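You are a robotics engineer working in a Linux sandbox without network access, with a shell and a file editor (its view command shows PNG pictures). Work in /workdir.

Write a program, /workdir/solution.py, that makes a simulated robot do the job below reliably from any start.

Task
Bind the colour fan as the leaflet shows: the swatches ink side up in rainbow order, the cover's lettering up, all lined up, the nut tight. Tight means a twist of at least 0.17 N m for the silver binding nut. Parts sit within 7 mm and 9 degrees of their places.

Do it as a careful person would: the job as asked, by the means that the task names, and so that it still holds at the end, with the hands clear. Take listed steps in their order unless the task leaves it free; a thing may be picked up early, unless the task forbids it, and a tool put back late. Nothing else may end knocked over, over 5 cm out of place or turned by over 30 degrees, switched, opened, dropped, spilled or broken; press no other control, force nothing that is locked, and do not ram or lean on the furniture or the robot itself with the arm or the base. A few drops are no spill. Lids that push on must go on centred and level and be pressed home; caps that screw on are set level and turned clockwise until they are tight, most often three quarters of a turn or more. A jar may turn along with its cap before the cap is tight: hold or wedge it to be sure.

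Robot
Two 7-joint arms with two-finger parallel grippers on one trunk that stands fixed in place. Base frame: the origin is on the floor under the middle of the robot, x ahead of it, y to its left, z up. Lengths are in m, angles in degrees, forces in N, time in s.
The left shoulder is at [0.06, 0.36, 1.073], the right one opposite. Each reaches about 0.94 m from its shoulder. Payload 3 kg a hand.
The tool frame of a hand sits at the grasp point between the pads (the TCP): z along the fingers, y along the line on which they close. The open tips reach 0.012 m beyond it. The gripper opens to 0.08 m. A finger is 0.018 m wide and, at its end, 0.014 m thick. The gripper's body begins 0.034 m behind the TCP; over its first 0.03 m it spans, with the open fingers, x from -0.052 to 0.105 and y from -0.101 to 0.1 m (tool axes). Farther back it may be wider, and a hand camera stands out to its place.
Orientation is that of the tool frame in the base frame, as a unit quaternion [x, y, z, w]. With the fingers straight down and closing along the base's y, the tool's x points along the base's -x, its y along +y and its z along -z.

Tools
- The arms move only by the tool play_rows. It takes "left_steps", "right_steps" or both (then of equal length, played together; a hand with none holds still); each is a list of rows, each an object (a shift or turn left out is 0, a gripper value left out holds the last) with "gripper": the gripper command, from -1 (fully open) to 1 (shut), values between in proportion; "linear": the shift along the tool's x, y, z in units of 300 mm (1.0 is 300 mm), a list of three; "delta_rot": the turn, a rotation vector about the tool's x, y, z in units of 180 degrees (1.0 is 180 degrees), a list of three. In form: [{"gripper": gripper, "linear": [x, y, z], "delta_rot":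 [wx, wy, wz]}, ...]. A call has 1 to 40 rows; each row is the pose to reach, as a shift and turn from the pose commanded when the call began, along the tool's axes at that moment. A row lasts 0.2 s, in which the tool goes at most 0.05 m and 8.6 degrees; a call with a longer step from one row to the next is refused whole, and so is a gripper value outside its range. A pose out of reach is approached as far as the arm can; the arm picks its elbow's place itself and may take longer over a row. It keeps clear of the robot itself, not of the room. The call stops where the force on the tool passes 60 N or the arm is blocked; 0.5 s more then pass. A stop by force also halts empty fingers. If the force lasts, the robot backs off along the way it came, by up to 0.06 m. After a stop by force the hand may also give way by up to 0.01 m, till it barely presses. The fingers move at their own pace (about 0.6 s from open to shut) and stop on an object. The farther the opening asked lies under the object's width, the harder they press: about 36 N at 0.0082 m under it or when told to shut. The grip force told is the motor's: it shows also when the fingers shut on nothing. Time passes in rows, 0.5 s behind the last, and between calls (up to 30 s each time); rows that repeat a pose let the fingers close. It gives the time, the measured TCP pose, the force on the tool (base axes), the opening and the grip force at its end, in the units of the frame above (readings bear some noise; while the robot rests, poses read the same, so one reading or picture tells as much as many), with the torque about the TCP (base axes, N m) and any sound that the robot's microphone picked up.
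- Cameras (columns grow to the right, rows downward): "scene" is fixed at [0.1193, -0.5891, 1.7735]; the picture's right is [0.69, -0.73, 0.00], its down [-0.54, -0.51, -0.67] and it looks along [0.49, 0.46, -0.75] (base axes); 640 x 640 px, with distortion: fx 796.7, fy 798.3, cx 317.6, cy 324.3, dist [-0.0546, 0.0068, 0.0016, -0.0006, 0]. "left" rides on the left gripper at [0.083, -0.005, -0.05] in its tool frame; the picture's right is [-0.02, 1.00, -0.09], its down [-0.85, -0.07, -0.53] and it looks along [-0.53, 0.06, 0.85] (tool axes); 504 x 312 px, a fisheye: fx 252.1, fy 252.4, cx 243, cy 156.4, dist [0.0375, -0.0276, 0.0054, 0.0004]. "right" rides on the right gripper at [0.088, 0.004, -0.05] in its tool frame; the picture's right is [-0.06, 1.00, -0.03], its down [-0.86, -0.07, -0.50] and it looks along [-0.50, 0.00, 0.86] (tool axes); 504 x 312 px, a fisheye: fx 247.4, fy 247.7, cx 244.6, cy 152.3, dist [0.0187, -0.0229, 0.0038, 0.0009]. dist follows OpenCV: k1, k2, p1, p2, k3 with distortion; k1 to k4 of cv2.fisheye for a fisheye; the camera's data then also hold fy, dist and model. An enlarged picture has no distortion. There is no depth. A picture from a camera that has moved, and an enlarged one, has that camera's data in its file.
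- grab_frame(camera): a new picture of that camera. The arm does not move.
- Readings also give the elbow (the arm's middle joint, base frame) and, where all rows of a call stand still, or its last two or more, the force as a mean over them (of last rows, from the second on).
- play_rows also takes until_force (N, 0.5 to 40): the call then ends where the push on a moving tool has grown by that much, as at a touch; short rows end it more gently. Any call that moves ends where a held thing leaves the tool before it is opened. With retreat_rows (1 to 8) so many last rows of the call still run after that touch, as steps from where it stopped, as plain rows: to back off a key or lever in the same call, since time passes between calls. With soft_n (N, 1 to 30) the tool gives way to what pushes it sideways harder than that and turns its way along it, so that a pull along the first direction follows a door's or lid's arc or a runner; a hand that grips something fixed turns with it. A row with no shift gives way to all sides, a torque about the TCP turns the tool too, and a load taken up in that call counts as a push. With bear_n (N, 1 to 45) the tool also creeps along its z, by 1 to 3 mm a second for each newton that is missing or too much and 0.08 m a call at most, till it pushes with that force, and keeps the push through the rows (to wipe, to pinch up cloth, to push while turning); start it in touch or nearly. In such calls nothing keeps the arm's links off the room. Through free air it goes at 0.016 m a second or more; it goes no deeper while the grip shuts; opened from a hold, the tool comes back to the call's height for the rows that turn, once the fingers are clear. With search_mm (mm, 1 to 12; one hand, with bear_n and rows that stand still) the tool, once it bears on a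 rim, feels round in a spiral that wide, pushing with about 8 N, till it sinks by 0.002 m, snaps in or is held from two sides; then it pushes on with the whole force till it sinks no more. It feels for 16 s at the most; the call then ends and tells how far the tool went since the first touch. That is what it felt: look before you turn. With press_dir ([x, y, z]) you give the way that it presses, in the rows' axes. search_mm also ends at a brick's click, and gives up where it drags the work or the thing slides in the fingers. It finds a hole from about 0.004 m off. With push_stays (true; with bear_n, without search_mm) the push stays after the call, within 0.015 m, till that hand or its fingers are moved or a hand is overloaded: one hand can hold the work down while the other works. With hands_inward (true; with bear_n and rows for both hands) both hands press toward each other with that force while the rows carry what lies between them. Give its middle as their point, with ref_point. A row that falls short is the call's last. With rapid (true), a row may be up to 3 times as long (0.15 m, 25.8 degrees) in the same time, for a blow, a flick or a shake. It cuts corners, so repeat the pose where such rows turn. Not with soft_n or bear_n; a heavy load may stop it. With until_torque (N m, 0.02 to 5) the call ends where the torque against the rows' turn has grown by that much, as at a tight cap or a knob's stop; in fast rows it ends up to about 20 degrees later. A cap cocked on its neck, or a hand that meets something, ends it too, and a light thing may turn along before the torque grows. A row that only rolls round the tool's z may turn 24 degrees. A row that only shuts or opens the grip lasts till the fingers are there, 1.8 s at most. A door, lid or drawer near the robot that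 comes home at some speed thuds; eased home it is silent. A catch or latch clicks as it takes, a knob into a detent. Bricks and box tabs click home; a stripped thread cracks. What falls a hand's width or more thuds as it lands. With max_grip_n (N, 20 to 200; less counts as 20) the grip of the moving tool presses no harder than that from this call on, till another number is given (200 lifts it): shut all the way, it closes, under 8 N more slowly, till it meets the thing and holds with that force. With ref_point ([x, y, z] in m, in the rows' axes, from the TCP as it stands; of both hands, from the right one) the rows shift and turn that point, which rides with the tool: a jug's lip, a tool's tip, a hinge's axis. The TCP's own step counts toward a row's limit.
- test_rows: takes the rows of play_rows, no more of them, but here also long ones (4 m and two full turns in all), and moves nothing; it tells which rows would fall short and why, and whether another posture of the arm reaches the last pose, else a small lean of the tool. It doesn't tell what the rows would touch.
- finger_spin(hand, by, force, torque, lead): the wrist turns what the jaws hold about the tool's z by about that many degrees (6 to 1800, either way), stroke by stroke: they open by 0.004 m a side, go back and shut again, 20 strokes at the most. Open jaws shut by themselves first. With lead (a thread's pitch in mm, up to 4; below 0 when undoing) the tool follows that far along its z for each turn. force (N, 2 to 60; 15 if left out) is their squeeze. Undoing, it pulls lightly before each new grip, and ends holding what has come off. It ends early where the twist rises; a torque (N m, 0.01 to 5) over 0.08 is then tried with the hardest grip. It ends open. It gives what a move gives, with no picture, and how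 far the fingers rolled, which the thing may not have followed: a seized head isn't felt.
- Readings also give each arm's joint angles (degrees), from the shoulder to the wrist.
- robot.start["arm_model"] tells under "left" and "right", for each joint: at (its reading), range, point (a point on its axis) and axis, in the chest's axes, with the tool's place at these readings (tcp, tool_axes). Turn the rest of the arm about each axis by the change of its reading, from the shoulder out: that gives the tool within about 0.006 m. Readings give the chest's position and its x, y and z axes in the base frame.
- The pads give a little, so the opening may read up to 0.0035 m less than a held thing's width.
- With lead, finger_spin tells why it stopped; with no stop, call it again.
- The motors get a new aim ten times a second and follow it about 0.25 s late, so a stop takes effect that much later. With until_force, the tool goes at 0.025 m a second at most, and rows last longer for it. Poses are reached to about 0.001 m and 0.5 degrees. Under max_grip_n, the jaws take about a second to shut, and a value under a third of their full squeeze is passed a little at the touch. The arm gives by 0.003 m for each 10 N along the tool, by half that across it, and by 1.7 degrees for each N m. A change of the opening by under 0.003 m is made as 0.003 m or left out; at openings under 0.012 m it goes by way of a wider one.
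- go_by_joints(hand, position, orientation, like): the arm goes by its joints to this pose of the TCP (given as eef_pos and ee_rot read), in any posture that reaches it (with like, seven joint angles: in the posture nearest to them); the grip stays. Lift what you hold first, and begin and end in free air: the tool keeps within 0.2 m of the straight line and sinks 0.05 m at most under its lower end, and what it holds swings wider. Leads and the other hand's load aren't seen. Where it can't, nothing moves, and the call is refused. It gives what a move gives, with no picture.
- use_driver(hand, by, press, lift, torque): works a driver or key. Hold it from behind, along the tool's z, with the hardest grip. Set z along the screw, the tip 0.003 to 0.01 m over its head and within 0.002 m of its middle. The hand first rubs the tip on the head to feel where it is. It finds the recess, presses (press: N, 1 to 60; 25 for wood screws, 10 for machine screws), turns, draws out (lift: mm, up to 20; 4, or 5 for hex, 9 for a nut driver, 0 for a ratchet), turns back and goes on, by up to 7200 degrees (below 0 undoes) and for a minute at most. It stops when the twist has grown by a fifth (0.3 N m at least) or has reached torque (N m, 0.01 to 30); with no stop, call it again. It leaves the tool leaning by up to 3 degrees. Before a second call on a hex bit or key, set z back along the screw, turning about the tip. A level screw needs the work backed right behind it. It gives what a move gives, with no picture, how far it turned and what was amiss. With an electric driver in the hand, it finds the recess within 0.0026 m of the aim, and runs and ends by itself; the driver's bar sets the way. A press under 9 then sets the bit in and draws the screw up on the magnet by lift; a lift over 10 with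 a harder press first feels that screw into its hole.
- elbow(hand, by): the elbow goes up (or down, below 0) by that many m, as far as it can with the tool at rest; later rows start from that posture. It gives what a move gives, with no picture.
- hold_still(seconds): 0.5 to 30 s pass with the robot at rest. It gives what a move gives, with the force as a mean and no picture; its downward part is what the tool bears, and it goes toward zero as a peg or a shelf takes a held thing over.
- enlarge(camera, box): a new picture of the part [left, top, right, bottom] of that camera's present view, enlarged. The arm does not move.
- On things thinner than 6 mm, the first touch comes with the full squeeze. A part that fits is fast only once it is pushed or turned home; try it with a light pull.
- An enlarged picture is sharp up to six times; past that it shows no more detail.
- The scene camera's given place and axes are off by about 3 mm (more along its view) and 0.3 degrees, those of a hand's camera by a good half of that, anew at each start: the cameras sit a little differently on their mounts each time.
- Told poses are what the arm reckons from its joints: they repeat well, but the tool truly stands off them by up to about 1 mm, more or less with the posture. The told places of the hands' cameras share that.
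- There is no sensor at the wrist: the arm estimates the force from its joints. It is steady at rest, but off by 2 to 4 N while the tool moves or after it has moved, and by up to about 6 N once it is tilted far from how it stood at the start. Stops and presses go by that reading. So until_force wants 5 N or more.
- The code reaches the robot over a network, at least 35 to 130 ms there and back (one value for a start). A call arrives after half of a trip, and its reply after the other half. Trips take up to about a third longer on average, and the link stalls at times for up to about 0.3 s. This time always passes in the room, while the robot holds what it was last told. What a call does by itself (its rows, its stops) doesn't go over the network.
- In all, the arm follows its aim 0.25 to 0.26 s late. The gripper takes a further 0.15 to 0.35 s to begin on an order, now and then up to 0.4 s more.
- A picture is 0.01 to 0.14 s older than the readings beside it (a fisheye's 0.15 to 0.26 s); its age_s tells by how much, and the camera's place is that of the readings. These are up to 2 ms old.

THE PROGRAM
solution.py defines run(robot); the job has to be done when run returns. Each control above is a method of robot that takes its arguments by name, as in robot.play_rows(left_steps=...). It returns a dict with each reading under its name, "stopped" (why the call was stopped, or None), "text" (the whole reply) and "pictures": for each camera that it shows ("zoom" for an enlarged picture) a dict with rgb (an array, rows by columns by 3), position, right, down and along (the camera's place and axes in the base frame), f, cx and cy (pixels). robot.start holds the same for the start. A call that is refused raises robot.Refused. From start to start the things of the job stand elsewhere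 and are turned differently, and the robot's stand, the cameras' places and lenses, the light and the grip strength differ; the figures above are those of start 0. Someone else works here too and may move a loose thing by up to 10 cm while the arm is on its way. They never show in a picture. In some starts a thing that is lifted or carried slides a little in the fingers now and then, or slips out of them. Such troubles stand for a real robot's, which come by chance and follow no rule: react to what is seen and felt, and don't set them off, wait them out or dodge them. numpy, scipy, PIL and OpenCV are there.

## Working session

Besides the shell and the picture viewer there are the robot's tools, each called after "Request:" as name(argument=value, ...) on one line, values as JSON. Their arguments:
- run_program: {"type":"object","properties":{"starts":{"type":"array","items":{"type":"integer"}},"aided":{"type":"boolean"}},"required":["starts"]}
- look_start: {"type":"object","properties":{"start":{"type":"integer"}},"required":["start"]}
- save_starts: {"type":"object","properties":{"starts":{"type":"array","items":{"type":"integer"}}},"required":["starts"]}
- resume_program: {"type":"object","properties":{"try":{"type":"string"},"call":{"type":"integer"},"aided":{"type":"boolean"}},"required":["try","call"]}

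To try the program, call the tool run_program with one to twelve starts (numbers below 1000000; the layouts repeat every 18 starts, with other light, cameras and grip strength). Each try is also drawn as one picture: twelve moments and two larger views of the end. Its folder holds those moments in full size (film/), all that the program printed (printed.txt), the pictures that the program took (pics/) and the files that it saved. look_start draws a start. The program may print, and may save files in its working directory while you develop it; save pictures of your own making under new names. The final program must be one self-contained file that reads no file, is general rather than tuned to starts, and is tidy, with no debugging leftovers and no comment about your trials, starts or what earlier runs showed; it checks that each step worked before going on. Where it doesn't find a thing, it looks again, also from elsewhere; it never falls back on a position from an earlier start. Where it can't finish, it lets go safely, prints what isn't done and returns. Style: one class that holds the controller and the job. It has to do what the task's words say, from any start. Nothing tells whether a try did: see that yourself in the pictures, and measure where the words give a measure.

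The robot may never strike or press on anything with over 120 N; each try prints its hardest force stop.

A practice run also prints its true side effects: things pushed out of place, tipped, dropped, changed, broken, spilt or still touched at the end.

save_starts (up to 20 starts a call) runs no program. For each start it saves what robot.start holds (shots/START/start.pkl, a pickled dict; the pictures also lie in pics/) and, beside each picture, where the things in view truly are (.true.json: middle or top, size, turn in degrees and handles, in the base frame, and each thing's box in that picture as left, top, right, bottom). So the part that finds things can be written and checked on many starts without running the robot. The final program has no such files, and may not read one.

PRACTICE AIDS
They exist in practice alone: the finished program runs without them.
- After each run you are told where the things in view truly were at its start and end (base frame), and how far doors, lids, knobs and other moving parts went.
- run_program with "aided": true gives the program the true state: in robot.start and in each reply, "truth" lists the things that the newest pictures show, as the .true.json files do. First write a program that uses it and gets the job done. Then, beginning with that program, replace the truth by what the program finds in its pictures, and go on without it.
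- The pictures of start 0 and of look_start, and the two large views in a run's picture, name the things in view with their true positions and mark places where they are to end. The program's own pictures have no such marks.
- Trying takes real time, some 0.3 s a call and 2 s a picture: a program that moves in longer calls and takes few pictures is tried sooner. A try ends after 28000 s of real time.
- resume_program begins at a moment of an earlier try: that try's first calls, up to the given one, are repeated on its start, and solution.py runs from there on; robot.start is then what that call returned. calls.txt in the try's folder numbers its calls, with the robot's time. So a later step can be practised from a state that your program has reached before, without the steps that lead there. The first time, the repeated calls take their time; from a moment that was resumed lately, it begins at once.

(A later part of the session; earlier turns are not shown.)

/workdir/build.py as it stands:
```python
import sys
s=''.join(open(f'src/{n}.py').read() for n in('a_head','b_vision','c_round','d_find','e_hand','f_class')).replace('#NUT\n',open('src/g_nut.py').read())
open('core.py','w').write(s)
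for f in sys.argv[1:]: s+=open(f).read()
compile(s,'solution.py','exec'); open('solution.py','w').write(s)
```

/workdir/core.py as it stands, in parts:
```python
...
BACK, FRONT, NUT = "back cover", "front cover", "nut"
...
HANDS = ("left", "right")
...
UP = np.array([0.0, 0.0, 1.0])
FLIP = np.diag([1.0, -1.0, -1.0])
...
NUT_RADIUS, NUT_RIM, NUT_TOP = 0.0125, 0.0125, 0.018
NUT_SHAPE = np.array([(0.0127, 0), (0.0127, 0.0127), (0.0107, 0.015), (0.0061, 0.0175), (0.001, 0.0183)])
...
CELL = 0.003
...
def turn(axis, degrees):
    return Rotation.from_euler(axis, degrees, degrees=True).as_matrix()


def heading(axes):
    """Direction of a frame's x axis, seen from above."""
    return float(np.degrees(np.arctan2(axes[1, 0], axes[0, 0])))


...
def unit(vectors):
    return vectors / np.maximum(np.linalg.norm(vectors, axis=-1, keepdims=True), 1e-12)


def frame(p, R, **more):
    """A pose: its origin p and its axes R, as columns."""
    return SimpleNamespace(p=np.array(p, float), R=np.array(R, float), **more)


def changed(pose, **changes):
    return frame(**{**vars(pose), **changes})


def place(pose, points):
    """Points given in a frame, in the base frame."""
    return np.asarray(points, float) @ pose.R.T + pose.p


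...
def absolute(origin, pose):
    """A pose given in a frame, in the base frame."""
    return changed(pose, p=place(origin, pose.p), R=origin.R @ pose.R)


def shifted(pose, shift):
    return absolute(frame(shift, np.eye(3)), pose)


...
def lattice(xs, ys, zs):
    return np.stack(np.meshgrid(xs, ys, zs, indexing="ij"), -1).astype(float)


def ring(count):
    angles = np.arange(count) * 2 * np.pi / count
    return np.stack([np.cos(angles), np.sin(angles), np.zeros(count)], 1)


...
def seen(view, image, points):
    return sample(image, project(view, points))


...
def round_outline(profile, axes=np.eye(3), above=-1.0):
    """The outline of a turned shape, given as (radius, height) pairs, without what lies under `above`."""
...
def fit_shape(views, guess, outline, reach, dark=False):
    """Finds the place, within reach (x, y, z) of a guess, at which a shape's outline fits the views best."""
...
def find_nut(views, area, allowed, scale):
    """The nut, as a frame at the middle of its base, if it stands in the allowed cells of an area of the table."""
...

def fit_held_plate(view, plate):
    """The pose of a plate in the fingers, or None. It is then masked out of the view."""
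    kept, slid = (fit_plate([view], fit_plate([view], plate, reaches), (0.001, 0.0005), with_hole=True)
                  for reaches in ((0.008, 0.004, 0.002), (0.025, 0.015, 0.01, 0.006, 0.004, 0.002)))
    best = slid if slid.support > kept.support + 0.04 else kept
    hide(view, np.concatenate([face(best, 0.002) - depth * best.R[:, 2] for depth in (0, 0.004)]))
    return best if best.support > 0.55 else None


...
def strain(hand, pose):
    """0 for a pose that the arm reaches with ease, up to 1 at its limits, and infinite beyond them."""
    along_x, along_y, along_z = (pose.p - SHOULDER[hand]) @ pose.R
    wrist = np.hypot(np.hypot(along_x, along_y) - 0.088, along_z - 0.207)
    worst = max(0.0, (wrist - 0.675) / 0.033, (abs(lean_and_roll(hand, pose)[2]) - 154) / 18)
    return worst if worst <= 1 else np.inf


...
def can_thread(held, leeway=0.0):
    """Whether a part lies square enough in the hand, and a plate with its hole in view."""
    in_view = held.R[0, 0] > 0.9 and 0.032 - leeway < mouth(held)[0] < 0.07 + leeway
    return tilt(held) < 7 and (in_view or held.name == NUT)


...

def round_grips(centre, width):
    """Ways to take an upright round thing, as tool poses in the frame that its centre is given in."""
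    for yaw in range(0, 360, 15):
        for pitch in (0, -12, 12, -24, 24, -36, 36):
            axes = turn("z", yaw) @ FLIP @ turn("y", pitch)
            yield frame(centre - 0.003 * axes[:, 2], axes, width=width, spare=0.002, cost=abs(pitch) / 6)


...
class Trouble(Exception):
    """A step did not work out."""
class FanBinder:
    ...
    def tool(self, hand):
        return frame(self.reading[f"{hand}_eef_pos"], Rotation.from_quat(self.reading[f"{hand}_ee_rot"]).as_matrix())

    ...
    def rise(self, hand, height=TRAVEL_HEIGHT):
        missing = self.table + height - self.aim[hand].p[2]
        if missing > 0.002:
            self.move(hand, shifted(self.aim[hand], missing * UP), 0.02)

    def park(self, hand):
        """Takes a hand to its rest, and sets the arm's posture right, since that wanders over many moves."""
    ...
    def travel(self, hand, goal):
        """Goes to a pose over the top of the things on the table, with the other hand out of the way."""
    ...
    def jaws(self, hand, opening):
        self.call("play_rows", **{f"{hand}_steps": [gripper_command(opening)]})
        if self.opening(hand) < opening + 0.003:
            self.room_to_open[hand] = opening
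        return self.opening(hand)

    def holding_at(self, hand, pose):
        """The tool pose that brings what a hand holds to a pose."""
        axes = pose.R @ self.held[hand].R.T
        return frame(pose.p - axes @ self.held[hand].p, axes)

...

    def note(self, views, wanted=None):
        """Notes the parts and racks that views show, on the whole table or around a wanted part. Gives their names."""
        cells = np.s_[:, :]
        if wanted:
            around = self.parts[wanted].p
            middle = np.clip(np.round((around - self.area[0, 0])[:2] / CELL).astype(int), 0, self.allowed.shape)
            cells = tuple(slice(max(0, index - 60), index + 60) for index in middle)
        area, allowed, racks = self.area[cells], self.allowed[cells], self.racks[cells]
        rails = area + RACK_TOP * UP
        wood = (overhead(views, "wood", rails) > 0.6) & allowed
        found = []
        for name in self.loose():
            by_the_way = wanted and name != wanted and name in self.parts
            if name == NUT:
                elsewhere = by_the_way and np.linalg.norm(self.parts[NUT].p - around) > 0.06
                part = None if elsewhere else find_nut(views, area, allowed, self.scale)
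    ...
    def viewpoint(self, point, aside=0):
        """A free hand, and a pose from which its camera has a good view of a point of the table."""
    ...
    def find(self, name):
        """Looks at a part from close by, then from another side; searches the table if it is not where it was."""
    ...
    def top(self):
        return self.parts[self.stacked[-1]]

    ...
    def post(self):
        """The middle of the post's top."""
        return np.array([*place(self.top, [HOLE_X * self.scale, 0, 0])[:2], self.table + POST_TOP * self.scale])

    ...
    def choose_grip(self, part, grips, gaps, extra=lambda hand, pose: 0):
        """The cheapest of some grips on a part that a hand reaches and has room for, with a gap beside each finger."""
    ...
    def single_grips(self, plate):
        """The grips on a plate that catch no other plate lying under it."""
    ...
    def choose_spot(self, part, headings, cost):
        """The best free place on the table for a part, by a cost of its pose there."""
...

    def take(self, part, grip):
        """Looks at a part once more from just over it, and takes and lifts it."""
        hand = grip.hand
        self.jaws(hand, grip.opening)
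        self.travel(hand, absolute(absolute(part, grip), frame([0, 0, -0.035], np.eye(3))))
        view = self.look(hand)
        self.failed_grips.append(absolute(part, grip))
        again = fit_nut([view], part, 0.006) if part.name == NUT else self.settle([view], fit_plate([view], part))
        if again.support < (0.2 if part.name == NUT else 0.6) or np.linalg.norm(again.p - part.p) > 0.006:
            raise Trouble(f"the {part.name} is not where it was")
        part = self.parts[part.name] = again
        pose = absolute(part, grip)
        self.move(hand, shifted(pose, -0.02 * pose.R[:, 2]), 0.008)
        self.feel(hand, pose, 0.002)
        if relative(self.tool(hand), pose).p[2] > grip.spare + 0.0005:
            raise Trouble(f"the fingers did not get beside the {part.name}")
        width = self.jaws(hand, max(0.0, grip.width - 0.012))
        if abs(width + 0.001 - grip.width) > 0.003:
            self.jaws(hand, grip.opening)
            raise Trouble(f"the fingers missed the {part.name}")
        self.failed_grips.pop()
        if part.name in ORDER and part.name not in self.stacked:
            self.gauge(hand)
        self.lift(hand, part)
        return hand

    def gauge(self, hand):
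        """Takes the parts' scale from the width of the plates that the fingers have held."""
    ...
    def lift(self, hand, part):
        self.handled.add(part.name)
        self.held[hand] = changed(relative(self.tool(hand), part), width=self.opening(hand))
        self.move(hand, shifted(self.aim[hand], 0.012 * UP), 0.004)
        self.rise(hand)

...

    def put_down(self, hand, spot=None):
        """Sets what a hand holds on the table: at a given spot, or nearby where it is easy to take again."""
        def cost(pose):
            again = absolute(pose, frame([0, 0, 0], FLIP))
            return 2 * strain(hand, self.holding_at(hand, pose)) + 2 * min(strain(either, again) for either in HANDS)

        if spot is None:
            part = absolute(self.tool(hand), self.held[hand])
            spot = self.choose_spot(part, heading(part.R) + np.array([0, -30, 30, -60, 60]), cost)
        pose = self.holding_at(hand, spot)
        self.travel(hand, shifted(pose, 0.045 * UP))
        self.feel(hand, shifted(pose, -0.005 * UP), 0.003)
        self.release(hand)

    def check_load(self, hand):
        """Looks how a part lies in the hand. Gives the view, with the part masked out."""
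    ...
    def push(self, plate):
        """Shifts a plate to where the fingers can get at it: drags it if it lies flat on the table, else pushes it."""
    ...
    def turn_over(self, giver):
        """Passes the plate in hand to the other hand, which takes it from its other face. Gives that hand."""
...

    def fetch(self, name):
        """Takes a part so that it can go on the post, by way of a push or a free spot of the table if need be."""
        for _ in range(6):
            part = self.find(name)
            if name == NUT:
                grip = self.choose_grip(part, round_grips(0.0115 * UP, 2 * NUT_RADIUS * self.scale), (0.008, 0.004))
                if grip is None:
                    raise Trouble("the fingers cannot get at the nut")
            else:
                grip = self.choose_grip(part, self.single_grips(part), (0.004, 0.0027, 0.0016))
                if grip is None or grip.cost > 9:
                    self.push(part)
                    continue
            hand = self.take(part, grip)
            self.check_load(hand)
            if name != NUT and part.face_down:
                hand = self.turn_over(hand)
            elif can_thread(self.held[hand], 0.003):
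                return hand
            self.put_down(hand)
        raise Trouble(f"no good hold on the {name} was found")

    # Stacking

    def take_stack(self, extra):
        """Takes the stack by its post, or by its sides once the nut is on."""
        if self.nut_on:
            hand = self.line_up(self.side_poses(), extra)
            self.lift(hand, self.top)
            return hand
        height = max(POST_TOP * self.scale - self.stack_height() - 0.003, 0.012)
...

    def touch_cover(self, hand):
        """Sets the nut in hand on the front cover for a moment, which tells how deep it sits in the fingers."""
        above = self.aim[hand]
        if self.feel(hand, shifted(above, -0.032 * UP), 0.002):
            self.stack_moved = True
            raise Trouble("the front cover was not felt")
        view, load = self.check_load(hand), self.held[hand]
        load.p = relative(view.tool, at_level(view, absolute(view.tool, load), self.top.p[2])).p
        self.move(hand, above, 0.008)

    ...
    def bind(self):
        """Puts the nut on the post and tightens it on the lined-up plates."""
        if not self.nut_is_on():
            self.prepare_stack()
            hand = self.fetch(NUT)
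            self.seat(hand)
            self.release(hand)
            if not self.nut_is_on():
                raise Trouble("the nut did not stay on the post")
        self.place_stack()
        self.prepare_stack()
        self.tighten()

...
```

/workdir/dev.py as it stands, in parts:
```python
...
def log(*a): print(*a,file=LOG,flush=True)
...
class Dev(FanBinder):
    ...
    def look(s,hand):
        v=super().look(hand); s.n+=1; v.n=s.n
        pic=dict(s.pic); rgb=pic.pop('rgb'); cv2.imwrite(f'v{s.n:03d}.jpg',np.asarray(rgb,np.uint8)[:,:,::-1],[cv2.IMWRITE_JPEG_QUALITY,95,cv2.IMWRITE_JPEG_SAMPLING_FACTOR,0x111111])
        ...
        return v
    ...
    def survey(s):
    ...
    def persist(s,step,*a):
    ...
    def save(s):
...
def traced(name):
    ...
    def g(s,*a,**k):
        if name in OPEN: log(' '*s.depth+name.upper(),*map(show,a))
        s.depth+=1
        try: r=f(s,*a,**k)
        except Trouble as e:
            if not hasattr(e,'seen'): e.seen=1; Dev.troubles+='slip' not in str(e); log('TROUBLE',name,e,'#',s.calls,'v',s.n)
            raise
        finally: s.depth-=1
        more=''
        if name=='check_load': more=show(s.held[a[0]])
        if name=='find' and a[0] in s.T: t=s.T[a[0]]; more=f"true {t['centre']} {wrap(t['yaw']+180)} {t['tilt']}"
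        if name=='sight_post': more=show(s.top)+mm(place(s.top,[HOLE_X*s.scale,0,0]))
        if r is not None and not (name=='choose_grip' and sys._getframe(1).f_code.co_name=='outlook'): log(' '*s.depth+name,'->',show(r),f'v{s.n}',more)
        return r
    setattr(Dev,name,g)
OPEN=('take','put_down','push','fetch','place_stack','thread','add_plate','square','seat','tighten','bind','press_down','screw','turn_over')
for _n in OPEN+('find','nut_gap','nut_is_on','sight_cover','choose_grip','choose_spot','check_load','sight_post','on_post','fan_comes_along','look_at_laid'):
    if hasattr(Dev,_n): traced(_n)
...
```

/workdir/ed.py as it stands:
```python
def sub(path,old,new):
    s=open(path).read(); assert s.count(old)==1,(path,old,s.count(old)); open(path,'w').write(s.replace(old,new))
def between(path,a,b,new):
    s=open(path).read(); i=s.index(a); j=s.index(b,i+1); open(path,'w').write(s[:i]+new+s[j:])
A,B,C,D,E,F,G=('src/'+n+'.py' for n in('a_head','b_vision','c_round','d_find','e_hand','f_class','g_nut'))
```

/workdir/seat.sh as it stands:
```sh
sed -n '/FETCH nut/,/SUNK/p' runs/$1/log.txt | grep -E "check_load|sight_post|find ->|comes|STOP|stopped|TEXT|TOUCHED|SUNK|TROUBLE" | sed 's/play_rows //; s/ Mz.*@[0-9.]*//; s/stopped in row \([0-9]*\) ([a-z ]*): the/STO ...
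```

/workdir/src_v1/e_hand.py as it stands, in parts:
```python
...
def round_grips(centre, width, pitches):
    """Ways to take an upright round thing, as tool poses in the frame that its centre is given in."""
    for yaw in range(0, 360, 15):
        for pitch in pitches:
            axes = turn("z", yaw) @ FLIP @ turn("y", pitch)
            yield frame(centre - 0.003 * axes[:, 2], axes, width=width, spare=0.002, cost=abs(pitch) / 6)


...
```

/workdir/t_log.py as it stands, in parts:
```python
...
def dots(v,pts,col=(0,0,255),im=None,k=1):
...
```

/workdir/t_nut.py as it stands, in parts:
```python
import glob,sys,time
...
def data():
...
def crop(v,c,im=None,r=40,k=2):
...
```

View /workdir/view/m.png

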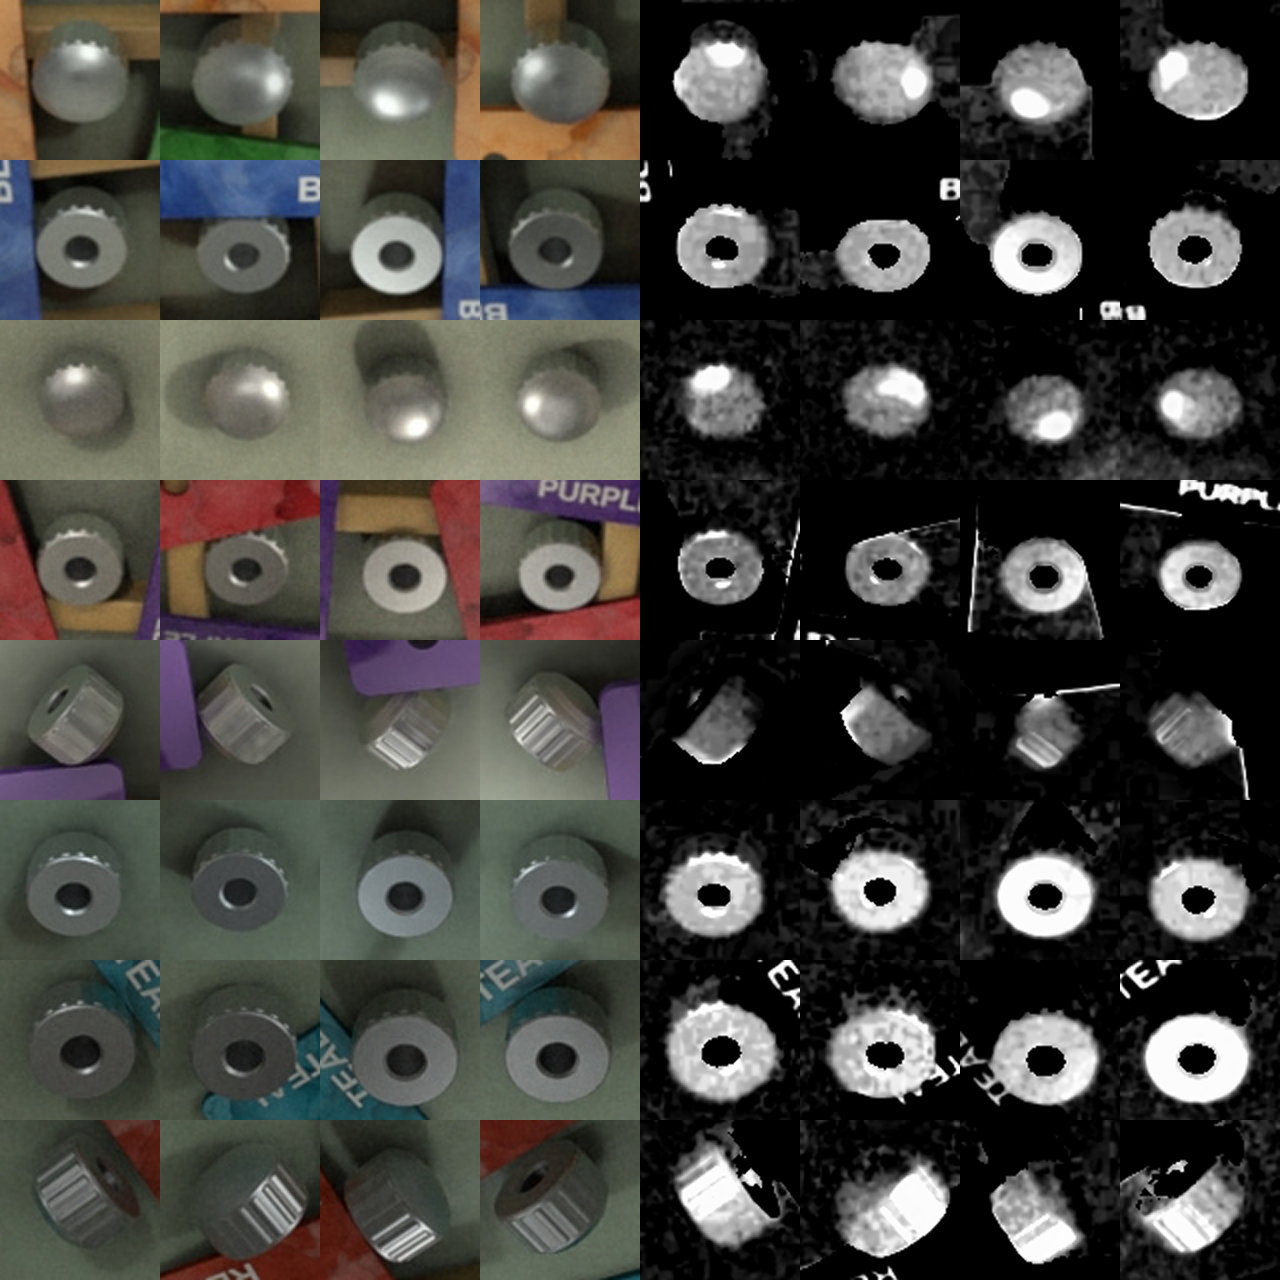

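```bash
cd /workdir && cat > e4.py <<'E'
from ed import *
sub(D,'''def fit_held_plate(view, plate):''','''def find_fallen_nut(views, area, scale):
    """The nut in whatever way and on whatever it lies, if views from several sides show it in an area."""
    def fit(axes):
        def outline(view, base):
            body = round_outline(NUT_SHAPE * scale, axes)(view, base)
            hole = base + 0.004 * scale * ring(32) @ axes.T, np.cross(UP, ring(32)) @ axes.T
            return np.concatenate([body, hole], axis=1) if unit(base - view.p) @ axes[:, 2] > 0.2 else body
        guess = rough.p + (0.014 * UP - 0.004 * abs(axes[2, 2]) * UP - NUT_TOP / 2 * axes[:, 2]) * scale
        return changed(fit_shape(views, guess, outline, (0.004, 0.004, 0.0072)), R=axes, name=NUT, scale=scale)

    nuts = [find_nut(views, area + height * UP, True, scale) for height in np.arange(0, 0.048, 0.004)]
    rough = max(filter(None, nuts), key=lambda nut: nut.support, default=None)
    lies = [np.eye(3), FLIP, *(turn("z", yaw) @ turn("y", 90) for yaw in range(0, 360, 20))]
    return rough and max(map(fit, lies), key=lambda nut: nut.support)


def fit_held_plate(view, plate):''')
E
python3 e4.py; python3 build.py; cat > t_nut2.py <<'E'
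from t_nut import *
import builtins
last=[]
def mx(*a,**k):
    if len(a)==1 and 'key' in k and isinstance(a[0],map):
        last[:]=sorted(a[0],key=k['key'],reverse=True); return last[0]
    return builtins.max(*a,**k)
core.max=mx
rows=[]
for run,s,vs,c,t,y in data():
    area=[c[0]+.005,c[1]-.007,s.table]+lattice(*2*[np.arange(-20,21)*CELL],[0])[:,:,0]
    t0=time.time(); n=find_fallen_nut(vs,area,s.scale)
    if n is None: print(run,vs[0].n,t,'none'); continue
    d=lambda n:f"{np.degrees(np.arccos(np.clip(n.R[2,2],-1,1))):.0f}/{np.degrees(np.arctan2(n.R[1,2],n.R[0,2])):.0f}:{n.support:.2f}"
    print(run,vs[0].n,len(vs),t,((place(n,[0,0,NUT_TOP/2*s.scale])-c)*1e3).round(1),*map(d,last[:4]),round(time.time()-t0,1))
    if t==90:
        for v in vs: dots(v,round_outline(NUT_SHAPE*s.scale,n.R)(v,n.p)[0][::3]); dots(v,n.p,(0,255,0))
        rows.append(np.hstack([crop(v,c,k=3) for v in vs]))
cv2.imwrite('view/m.png',np.vstack(rows))
E
python3 t_nut2.py
```

```text
043_start56 7 4 0 [-0.6 -0.7 -2.3] 0/0:0.25 90/0:0.21 90/-20:0.21 90/-40:0.20 3.3
043_start56 11 4 0 [ 0.  -0.1 -1.7] 0/0:0.46 180/0:0.33 90/0:0.33 90/20:0.32 3.3
043_start56 15 4 180 [-1.3  0.7 -2.5] 180/0:0.63 0/0:0.59 90/180:0.39 90/-80:0.37 3.2
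043_start57 7 4 0 [ 0.2 -0.3 -3.3] 0/0:0.25 90/100:0.21 90/-20:0.20 90/40:0.19 3.2
043_start64 7 4 0 [-0.3 -0.6 -0.6] 0/0:0.29 90/100:0.24 90/60:0.23 180/0:0.22 3.3
043_start64 11 4 0 [ 0.  -0.3 -1. ] 0/0:0.31 90/0:0.26 90/100:0.24 90/160:0.24 3.3
043_start67 7 4 0 [-1.  -0.2 -0.7] 0/0:0.25 90/-120:0.21 90/140:0.21 90/120:0.21 3.4
043_start67 11 4 0 [-0.7 -0.6 -1.6] 0/0:0.25 90/140:0.22 90/40:0.21 90/-120:0.21 3.2
043_start67 15 4 180 [-1.1 -0.8 -1.5] 180/0:0.54 0/0:0.45 90/-80:0.36 90/0:0.34 3.4
043_start71 7 4 0 [ 0.3 -1.6 -1.1] 0/0:0.25 90/120:0.24 90/100:0.22 90/-60:0.22 3.4
043_start71 11 4 90 [-0.2  0.9 -1. ] 90/60:0.31 90/40:0.29 90/-120:0.28 90/-140:0.26 3.5
043_start73 7 4 0 [ 0.5  0.1 -3.4] 0/0:0.25 90/120:0.22 90/-120:0.20 90/0:0.20 3.4
043_start73 11 4 0 [ 0.5 -0.9 -0.7] 0/0:0.43 180/0:0.31 90/-80:0.30 90/20:0.30 3.5
043_start73 15 4 180 [ 0.6 -1.2 -1.3] 180/0:0.49 0/0:0.37 90/20:0.26 90/40:0.22 3.5
043_start73 19 2 0 [-0.5  0.5  9. ] 0/0:0.19 90/-160:0.19 90/180:0.19 90/-100:0.17 1.7
043_start73 22 4 180 [-1.1 -0.4 -1.6] 180/0:0.46 0/0:0.34 90/80:0.21 90/-20:0.20 3.3
043_start73 26 4 90 [-0.7 -0.6 -1.4] 90/-60:0.38 90/120:0.27 90/20:0.27 90/-80:0.26 3.3
```

View /workdir/view/m.png

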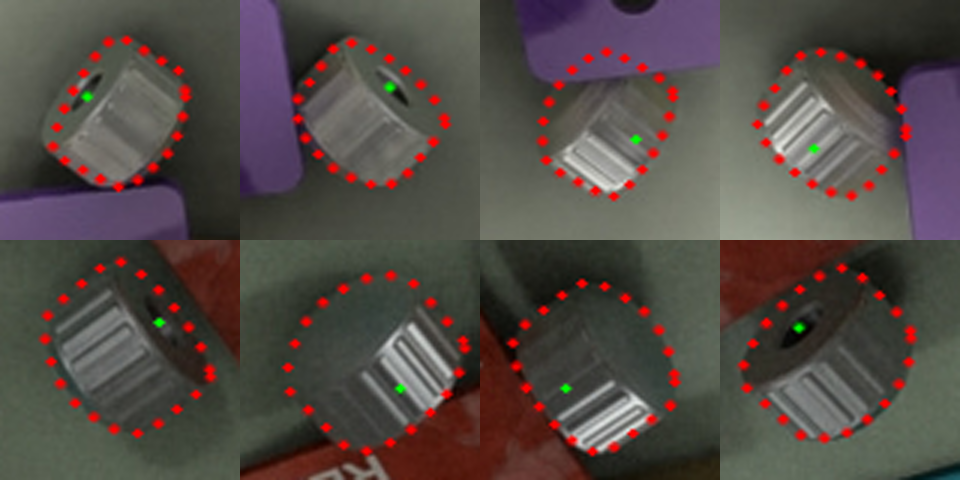

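```bash
cd /workdir && cat > e5.py <<'E'
from ed import *
between(D,'def find_fallen_nut','def fit_held_plate','''def find_fallen_nut(views, area, scale):
    """The nut, on whichever face and on whatever it lies, if views from several sides show it over an area."""
    def fit(axes):
        def outline(view, base):
            body = round_outline(NUT_SHAPE * scale, axes)(view, base)
            hole = base + 0.004 * scale * ring(32) @ axes.T, np.cross(UP, ring(32)) @ axes.T
            return np.concatenate([body, hole], axis=1) if shows_hole(view) else body

        def shows_hole(view):
            return unit(guess - view.p) @ axes[:, 2] > 0.2

        guess = rough.p + (0.014 * UP - 0.004 * abs(axes[2, 2]) * UP - NUT_TOP / 2 * axes[:, 2]) * scale
        nut = changed(fit_shape(views, guess, outline, (0.004, 0.004, 0.0072)), R=axes, name=NUT, scale=scale)
        shades = [np.median(seen(view, view.tint, place(nut, [0.008 * ring(12), 0.002 * ring(12)]))[..., 2], axis=1)
                  for view in views if shows_hole(view)]
        nut.support += 0.15 * (min(0.6, np.mean(shades, axis=0) @ [1, -1]) - 0.25) if shades else 0
        return nut

    nuts = [find_nut(views, area + height * UP, True, scale) for height in np.arange(0, 0.048, 0.004)]
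    rough = max((nut for nut in nuts if nut and nut.support > 0.2), key=lambda nut: nut.support, default=None)
    lies = [np.eye(3), FLIP, *(turn("z", yaw) @ turn("y", 90) for yaw in range(0, 360, 20))]
    return rough and max(map(fit, lies), key=lambda nut: nut.support)


''')
E
python3 e5.py; python3 build.py; cat >> t_nut2.py <<'E'
for run,s,vs,c,t,y in data():
    area=[c[0],c[1],s.table]+lattice(*2*[np.arange(-35,36)*CELL],[0])[:,:,0]; far=np.linalg.norm((area-c)[...,:2],axis=-1)>0.04
    r=[max([(round(n.support,2),round(h,3)) for h in np.arange(0,0.048,0.004).tolist() for n in [find_nut(vs,area+h*UP,m,s.scale)] if n],default=0) for m in(~far,far)]
    print(t,r,end=' | ')
E
python3 t_nut2.py
```

```text
043_start56 7 4 0 [-0.6 -0.7 -2.3] 0/0:0.25 90/-100:0.15 90/-80:0.15 90/-120:0.14 3.3
043_start56 11 4 0 [ 0.  -0.1 -1.7] 0/0:0.46 180/0:0.30 90/80:0.28 90/100:0.27 3.4
043_start56 15 4 180 [-1.3  0.7 -2.5] 180/0:0.68 0/0:0.59 90/-60:0.35 90/-80:0.35 3.1
043_start57 7 4 0 [ 0.2 -0.3 -3.3] 0/0:0.25 90/-100:0.16 90/-80:0.14 90/100:0.14 3.1
043_start64 7 4 0 [-0.3 -0.6 -0.6] 0/0:0.29 90/100:0.20 90/-100:0.19 180/0:0.17 3.2
043_start64 11 4 0 [ 0.  -0.3 -1. ] 0/0:0.31 180/0:0.19 90/160:0.19 90/80:0.19 3.6
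043_start67 7 4 0 [-1.  -0.2 -0.7] 0/0:0.25 90/-120:0.17 90/-80:0.16 90/120:0.15 3.3
043_start67 11 4 0 [-0.7 -0.6 -1.6] 0/0:0.25 90/-120:0.18 90/-140:0.16 90/-80:0.16 3.3
043_start67 15 4 180 [-1.1 -0.8 -1.5] 180/0:0.59 0/0:0.45 90/0:0.30 90/20:0.29 3.3
043_start71 7 4 0 [ 0.3 -1.6 -1.1] 0/0:0.25 90/-60:0.19 90/120:0.19 90/-100:0.17 3.2
043_start71 11 4 90 [ 0.9 -0.1 -0.8] 90/40:0.31 90/60:0.31 0/0:0.26 90/-120:0.23 3.3
043_start73 7 4 0 [ 0.5  0.1 -3.4] 0/0:0.25 90/120:0.17 90/-60:0.16 90/-140:0.15 3.2
043_start73 11 4 0 [ 0.5 -0.9 -0.7] 0/0:0.43 90/-80:0.28 180/0:0.27 90/-40:0.25 3.3
043_start73 15 4 180 [ 0.6 -1.2 -1.3] 180/0:0.54 0/0:0.37 90/20:0.22 90/40:0.18 3.2
043_start73 19 2 0 [-0.5  0.5  9. ] 0/0:0.19 90/-160:0.19 90/180:0.19 90/-100:0.17 1.7
043_start73 22 4 180 [-1.1 -0.4 -1.6] 180/0:0.51 0/0:0.34 90/80:0.27 90/0:0.25 3.2
043_start73 26 4 90 [-0.7 -0.6 -1.4] 90/-60:0.39 90/-80:0.31 90/-40:0.26 0/0:0.23 3.1
0 [(0.41, 0.0), 0] | 0 [(0.49, 0.012), 0] | 180 [(0.51, 0.004), (0.13, 0.004)] | 0 [(0.48, 0.0), 0] | 0 [(0.55, 0.0), (0.16, 0.044)] | 0 [(0.5, 0.0), 0] | 0 [(0.38, 0.0), 0] | 0 [(0.39, 0.0), 0] | 180 [(0.47, 0.004), (0.21, 0.032)] | 0 [(0.34, 0.0), (0.21, 0.044)] | 90 [(0.26, 0.004), (0.14, 0.004)] | 0 [(0.53, 0.0), (0.29, 0.024)] | 0 [(0.57, 0.012), (0.27, 0.04)] | 180 [(0.58, 0.004), (0.24, 0.044)] | 0 [(0.52, 0.0), (0.52, 0.044)] | 180 [(0.63, 0.004), (0.41, 0.044)] | 90 [(0.36, 0.004), (0.14, 0.044)] | 
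```

```bash
cd /workdir && cat > e6.py <<'E'
from ed import *
sub(D,'def find_fallen_nut(views, area, scale):','def find_fallen_nut(views, area, allowed, scale):')
sub(D,'area + height * UP, True, scale)','area + height * UP, allowed, scale)')
sub(F,'''    def note(self, views, wanted=None):''','''    def cells_around(self, point, reach):
        middle = np.clip(np.round((point - self.area[0, 0])[:2] / CELL).astype(int), 0, self.allowed.shape)
        return tuple(slice(max(0, index - round(reach / CELL)), index + round(reach / CELL)) for index in middle)

    def note(self, views, wanted=None):''')
between(F,'''        cells = np.s_[:, :]''','''        area, allowed, racks =''','''        around = self.parts[wanted].p if wanted else None
        cells = self.cells_around(around, 0.18) if wanted else np.s_[:, :]
''')
sub(F,'''        part = self.parts[part.name] = again
        pose = absolute(part, grip)
''','''        self.parts[part.name] = again
        self.grasp(again, grip)
        return hand

    def grasp(self, part, grip):
        """Goes down beside a part, shuts the fingers on it and lifts it."""
        hand, pose = grip.hand, absolute(part, grip)
''')
sub(F,'''        self.lift(hand, part)
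        return hand

    def gauge''','''        self.lift(hand, part)

    def gauge''')
sub(F,'''    def take(self, part, grip):
        """Looks at a part once more from just over it, and takes and lifts it."""
        hand = grip.hand
        self.jaws(hand, grip.opening)
        self.travel(hand, absolute(absolute(part, grip), frame([0, 0, -0.035], np.eye(3))))
        view = self.look(hand)
        self.failed_grips.append(absolute(part, grip))
''','''    def reach_for(self, part, grip):
        """Brings the open fingers just over a part. The grip counts as failed until they have shut on it."""
        self.jaws(grip.hand, grip.opening)
        self.travel(grip.hand, absolute(absolute(part, grip), frame([0, 0, -0.035], np.eye(3))))
        self.failed_grips.append(absolute(part, grip))
        return grip.hand

    def take(self, part, grip):
        """Looks at a part once more from just over it, and takes it. Gives the hand."""
        hand = self.reach_for(part, grip)
        view = self.look(hand)
''')
between(F,'    def fetch(self, name):','    # Stacking','''    def fetch(self, name):
        """Takes a plate so that it can go on the post, by way of a push or a free spot of the table if need be."""
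        for _ in range(6):
            plate = self.find(name)
            grip = self.choose_grip(plate, self.single_grips(plate), (0.004, 0.0027, 0.0016))
            if grip is None or grip.cost > 9:
                self.push(plate)
                continue
            hand = self.take(plate, grip)
            self.check_load(hand)
            if plate.face_down:
                hand = self.turn_over(hand)
            elif can_thread(self.held[hand], 0.003):
                return hand
            self.put_down(hand)
        raise Trouble(f"no good hold on the {name} was found")

''')
sub(G,'''    def touch_cover(self, hand):''','''    def find_dropped_nut(self):
        """Looks at the nut from all sides, since it may have fallen over or onto something."""
        for _ in range(4):
            around, views = self.parts[NUT].p, []
            for aside in (0, 90, 180, 270):
                with suppress(Trouble):
                    hand, pose = self.viewpoint(around, aside)
                    self.travel(hand, pose)
                    views.append(self.look(hand))
            cells = self.cells_around(around, 0.08)
            nut = views and find_fallen_nut(views, self.area[cells], self.allowed[cells], self.scale)
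            if nut and nut.support > 0.18:
                self.parts[NUT] = nut
                nut.p[2] = max(nut.p[2], self.table)
                if np.linalg.norm((nut.p - around)[:2]) < 0.04:
                    return nut
            else:
                self.find(NUT)
        raise Trouble("the nut was not found")

    def nut_grip(self, nut, grips, extra=lambda hand, pose: 0):
        grip = self.choose_grip(nut, grips, (0.008, 0.004, 0.002), extra)
        if grip is None:
            raise Trouble("the fingers cannot get at the nut")
        return grip

    def right_nut(self, nut):
        """Takes a nut that has fallen over and sets it down at a free spot, tipped as far toward its base as the hand can."""
        middle, width = changed(nut, p=place(nut, NUT_RIM / 2 * UP), R=turn("z", heading(nut.R[:, ::-1]))), 2 * NUT_RADIUS * self.scale
        grips = [changed(grip, cost=4 - grip.cost, spare=0.007) for grip in round_grips(0 * UP, width, (0, -12, -24))
                 if nut.R[2, 2] < -0.5 or abs(heading(grip.R)) < 1]
        grip = self.nut_grip(middle, grips)
        hand = self.reach_for(middle, grip)
        self.grasp(middle, grip)
        spot = shifted(self.choose_spot(middle, [0], lambda pose: self.spot_strain(pose) + 0.3 / np.linalg.norm(pose.p - self.post())), 0.015 * UP)
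        leaning = self.nut_grip(spot, round_grips(0 * UP, width, (40,)), lambda either, pose: -pose.R[0, 2] if either == hand else np.inf)
        self.put_down(hand, absolute(absolute(spot, leaning), self.held[hand]))

    def fetch_nut(self):
        """Takes the nut, after standing it up if need be. Gives the hand."""
        for _ in range(5):
            nut = self.find_dropped_nut() if NUT in self.handled else self.find(NUT)
            if nut.R[2, 2] > 0.5:
                grips = [changed(grip, cost=grip.cost + 600 * higher) for higher in (0, 0.004)
                         for grip in round_grips((0.0115 + higher) * UP, 2 * NUT_RADIUS * self.scale)]
                hand = self.take(nut, self.nut_grip(nut, grips))
                self.check_load(hand)
                if can_thread(self.held[hand]):
                    return hand
                self.put_down(hand)
            else:
                self.right_nut(nut)
        raise Trouble("no good hold on the nut was found")

    def touch_cover(self, hand):''')
sub(G,'self.fetch(NUT)','self.fetch_nut()')
sub(E,'def round_grips(centre, width):','def round_grips(centre, width, pitches=(0, -12, 12, -24, 24, -36, 36)):')
sub(E,'''        for pitch in (0, -12, 12, -24, 24, -36, 36):''','''        for pitch in pitches:''')
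between(F,'''    def put_down(self, hand, spot=None):''','''        pose = self.holding_at(hand, spot)''','''    def spot_strain(self, pose):
        """How hard it is to take a part again that lies at a pose."""
        return 2 * min(strain(hand, absolute(pose, frame([0, 0, 0], FLIP))) for hand in HANDS)

    def put_down(self, hand, spot=None):
        """Sets what a hand holds on the table: at a given spot, or nearby where it is easy to take again."""
        if spot is None:
            part = absolute(self.tool(hand), self.held[hand])
            spot = self.choose_spot(part, heading(part.R) + np.array([0, -30, 30, -60, 60]),
                                    lambda pose: 2 * strain(hand, self.holding_at(hand, pose)) + self.spot_strain(pose))
''')
sub('dev.py',"'screw','turn_over')","'screw','turn_over','right_nut','fetch_nut')")
sub('dev.py',"('find','nut_gap'","('find','find_dropped_nut','nut_gap'")
sub('dev.py',"if name=='find' and a[0] in s.T: t=s.T[a[0]];","if name[:4]=='find' and (a or [NUT])[0] in s.T: t=s.T[(a or [NUT])[0]];")
E
python3 e6.py; sed -i 's/FETCH nut/FETCH_NUT/' seat.sh; cat > x_right.py <<'E'

def run(robot):
    d=Dev(robot); Dev.t0=1e6; rng=np.random.default_rng(int(1e4*robot.start['left_eef_pos'][0]))
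    try:
        d.survey(); d.save(); d.persist(d.place_stack)
        def drag():
            h=d.fetch('purple'); h=d.turn_over(h); d.put_down(h); p=d.find('purple'); d.push(p); d.find('purple')
        d.persist(drag); d.persist(d.add_plate,'purple')
        def tip(kind):
            h=d.fetch_nut()
            spot=d.choose_spot(absolute(d.tool(h),d.held[h]),[0],lambda p:d.spot_strain(p)+0.4/np.linalg.norm(p.p-d.post())).p
            if kind=='stack': spot=place(d.top,[-0.01,0,0]); d.travel(h,frame(spot+0.035*UP,d.top.R@FLIP))
            else: d.travel(h,frame(spot+kind[1]*UP,FLIP@turn('y',kind[0])))
            d.held[h]=None; d.jaws(h,0.04); d.parts[NUT].p=spot.copy(); d.rise(h,0.15); d.park(h)
        for kind in ((60,0.045),'stack',(70,0.08)):
            log('KIND',kind); d.persist(tip,kind)
        d.persist(lambda:d.put_down(d.fetch_nut()))
    except Exception: log('CRASH',traceback.format_exc())
E
python3 build.py dev.py x_right.py
```

```text
(no output)
```

Request:
run_program(starts=[73,67,64], aided=true)

```text
start 73: the program ran to its end; ended at 2402 s after 1099 calls; force stops 0; side effects: none; picture: runs/044_start73/film.png
truly, at the start (base frame, m): fan back cover middle [0.598, -0.113, 0.754], turned -64.0 degrees; purple swatch middle [0.715, -0.125, 0.746], turned -21.0 degrees; blue swatch middle [0.596, 0.393, 0.746], turned 19.0 degrees; teal swatch middle [0.663, 0.2, 0.733], turned 19.0 degrees; green swatch middle [0.731, -0.189, 0.746], turned -1.0 degrees; yellow swatch middle [0.618, 0.33, 0.746], turned 19.0 degrees; orange swatch middle [0.729, -0.256, 0.746], turned -1.0 degrees; red swatch middle [0.641, 0.267, 0.746], turned 20.0 degrees; fan front cover middle [0.732, -0.041, 0.747], turned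 -13.0 degrees; silver binding nut middle [0.611, -0.322, 0.74], turned -1.0 degrees; drying rack middle [0.602, 0.349, 0.738], turned -89.0 degrees; drying rack middle [0.716, -0.137, 0.738], turned -103.0 degrees
truly, at the end (base frame, m): fan back cover middle [0.586, -0.117, 0.754], turned -77.0 degrees; purple swatch middle [0.586, -0.117, 0.742], turned -77.0 degrees; blue swatch middle [0.596, 0.393, 0.746], turned 19.0 degrees; teal swatch middle [0.663, 0.2, 0.733], turned 19.0 degrees; green swatch middle [0.731, -0.189, 0.746], turned -1.0 degrees; yellow swatch middle [0.618, 0.33, 0.746], turned 19.0 degrees; orange swatch middle [0.729, -0.256, 0.746], turned -1.0 degrees; red swatch middle [0.641, 0.267, 0.746], turned 20.0 degrees; fan front cover middle [0.732, -0.041, 0.747], turned -13.0 degrees; silver binding nut middle [0.793, -0.511, 0.74], turned 108.0 degrees; drying rack middle [0.602, 0.349, 0.738], turned -89.0 degrees; drying rack middle [0.716, -0.137, 0.738], turned -103.0 degrees

start 67: the program ran to its end; ended at 477 s after 279 calls; force stops 0; side effects: sf purple is still touched; picture: runs/044_start67/film.png
truly, at the start (base frame, m): fan back cover middle [0.755, 0.019, 0.757], turned 41.0 degrees; purple swatch middle [0.778, 0.286, 0.751], turned -15.0 degrees; blue swatch middle [0.803, 0.439, 0.751], turned 173.0 degrees; teal swatch middle [0.773, -0.186, 0.751], turned 145.0 degrees; green swatch middle [0.806, -0.118, 0.751], turned 135.0 degrees; yellow swatch middle [0.736, -0.246, 0.751], turned 142.0 degrees; orange swatch middle [0.701, -0.322, 0.751], turned 171.0 degrees; red swatch middle [0.768, 0.208, 0.751], turned -172.0 degrees; fan front cover middle [0.789, 0.358, 0.752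], turned 146.0 degrees; silver binding nut middle [0.672, 0.211, 0.744], turned -13.0 degrees; drying rack middle [0.791, 0.322, 0.743], turned -99.0 degrees; drying rack middle [0.757, -0.22, 0.743], turned -118.0 degrees
truly, at the end (base frame, m): fan back cover middle [0.686, 0.011, 0.757], turned 70.0 degrees; purple swatch middle [0.682, -0.01, 0.975], turned 0.0 degrees; blue swatch middle [0.803, 0.439, 0.751], turned 173.0 degrees; teal swatch middle [0.773, -0.186, 0.751], turned 145.0 degrees; green swatch middle [0.806, -0.118, 0.751], turned 135.0 degrees; yellow swatch middle [0.736, -0.246, 0.751], turned 142.0 degrees; orange swatch middle [0.701, -0.322, 0.751], turned 171.0 degrees; red swatch middle [0.768, 0.208, 0.751], turned -172.0 degrees; fan front cover middle [0.789, 0.358, 0.752], turned 146.0 degrees; silver binding nut middle [0.672, 0.211, 0.744], turned -13.0 degrees; drying rack middle [0.757, -0.22, 0.743], turned -118.0 degrees; colour fan leaflet middle [1.034, 0.033, 0.872], turned -78.0 degrees; drying rack middle [0.791, 0.322, 0.743], turned -99.0 degrees

start 64: the program ran to its end; ended at 961 s after 517 calls; force stops 0; side effects: none; picture: runs/044_start64/film.png
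truly, at the start (base frame, m): fan back cover middle [0.748, 0.01, 0.767], turned -31.0 degrees; purple swatch middle [0.803, 0.202, 0.76], turned 156.0 degrees; blue swatch middle [0.767, -0.162, 0.76], turned 163.0 degrees; teal swatch middle [0.88, 0.413, 0.76], turned 171.0 degrees; green swatch middle [0.855, 0.35, 0.76], turned 158.0 degrees; yellow swatch middle [0.767, -0.229, 0.76], turned 170.0 degrees; orange swatch middle [0.755, -0.377, 0.76], turned -11.0 degrees; red swatch middle [0.763, -0.306, 0.76], turned 180.0 degrees; fan front cover middle [0.832, 0.273, 0.761], turned 170.0 degrees; silver binding nut middle [0.772, 0.13, 0.754], turned -36.0 degrees; drying rack middle [0.77, -0.271, 0.752], turned -94.0 degrees
truly, at the end (base frame, m): fan back cover middle [0.686, 0.008, 0.767], turned 70.0 degrees; purple swatch middle [0.686, 0.008, 0.755], turned 70.0 degrees; blue swatch middle [0.767, -0.162, 0.76], turned 163.0 degrees; teal swatch middle [0.881, 0.414, 0.76], turned 171.0 degrees; green swatch middle [0.855, 0.351, 0.76], turned 158.0 degrees; yellow swatch middle [0.767, -0.229, 0.76], turned 170.0 degrees; orange swatch middle [0.755, -0.377, 0.76], turned -11.0 degrees; red swatch middle [0.763, -0.306, 0.76], turned 180.0 degrees; fan front cover middle [0.833, 0.274, 0.761], turned 170.0 degrees; silver binding nut middle [0.758, 0.414, 0.754], turned -164.0 degrees; drying rack middle [0.847, 0.311, 0.752], turned -108.0 degrees
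```

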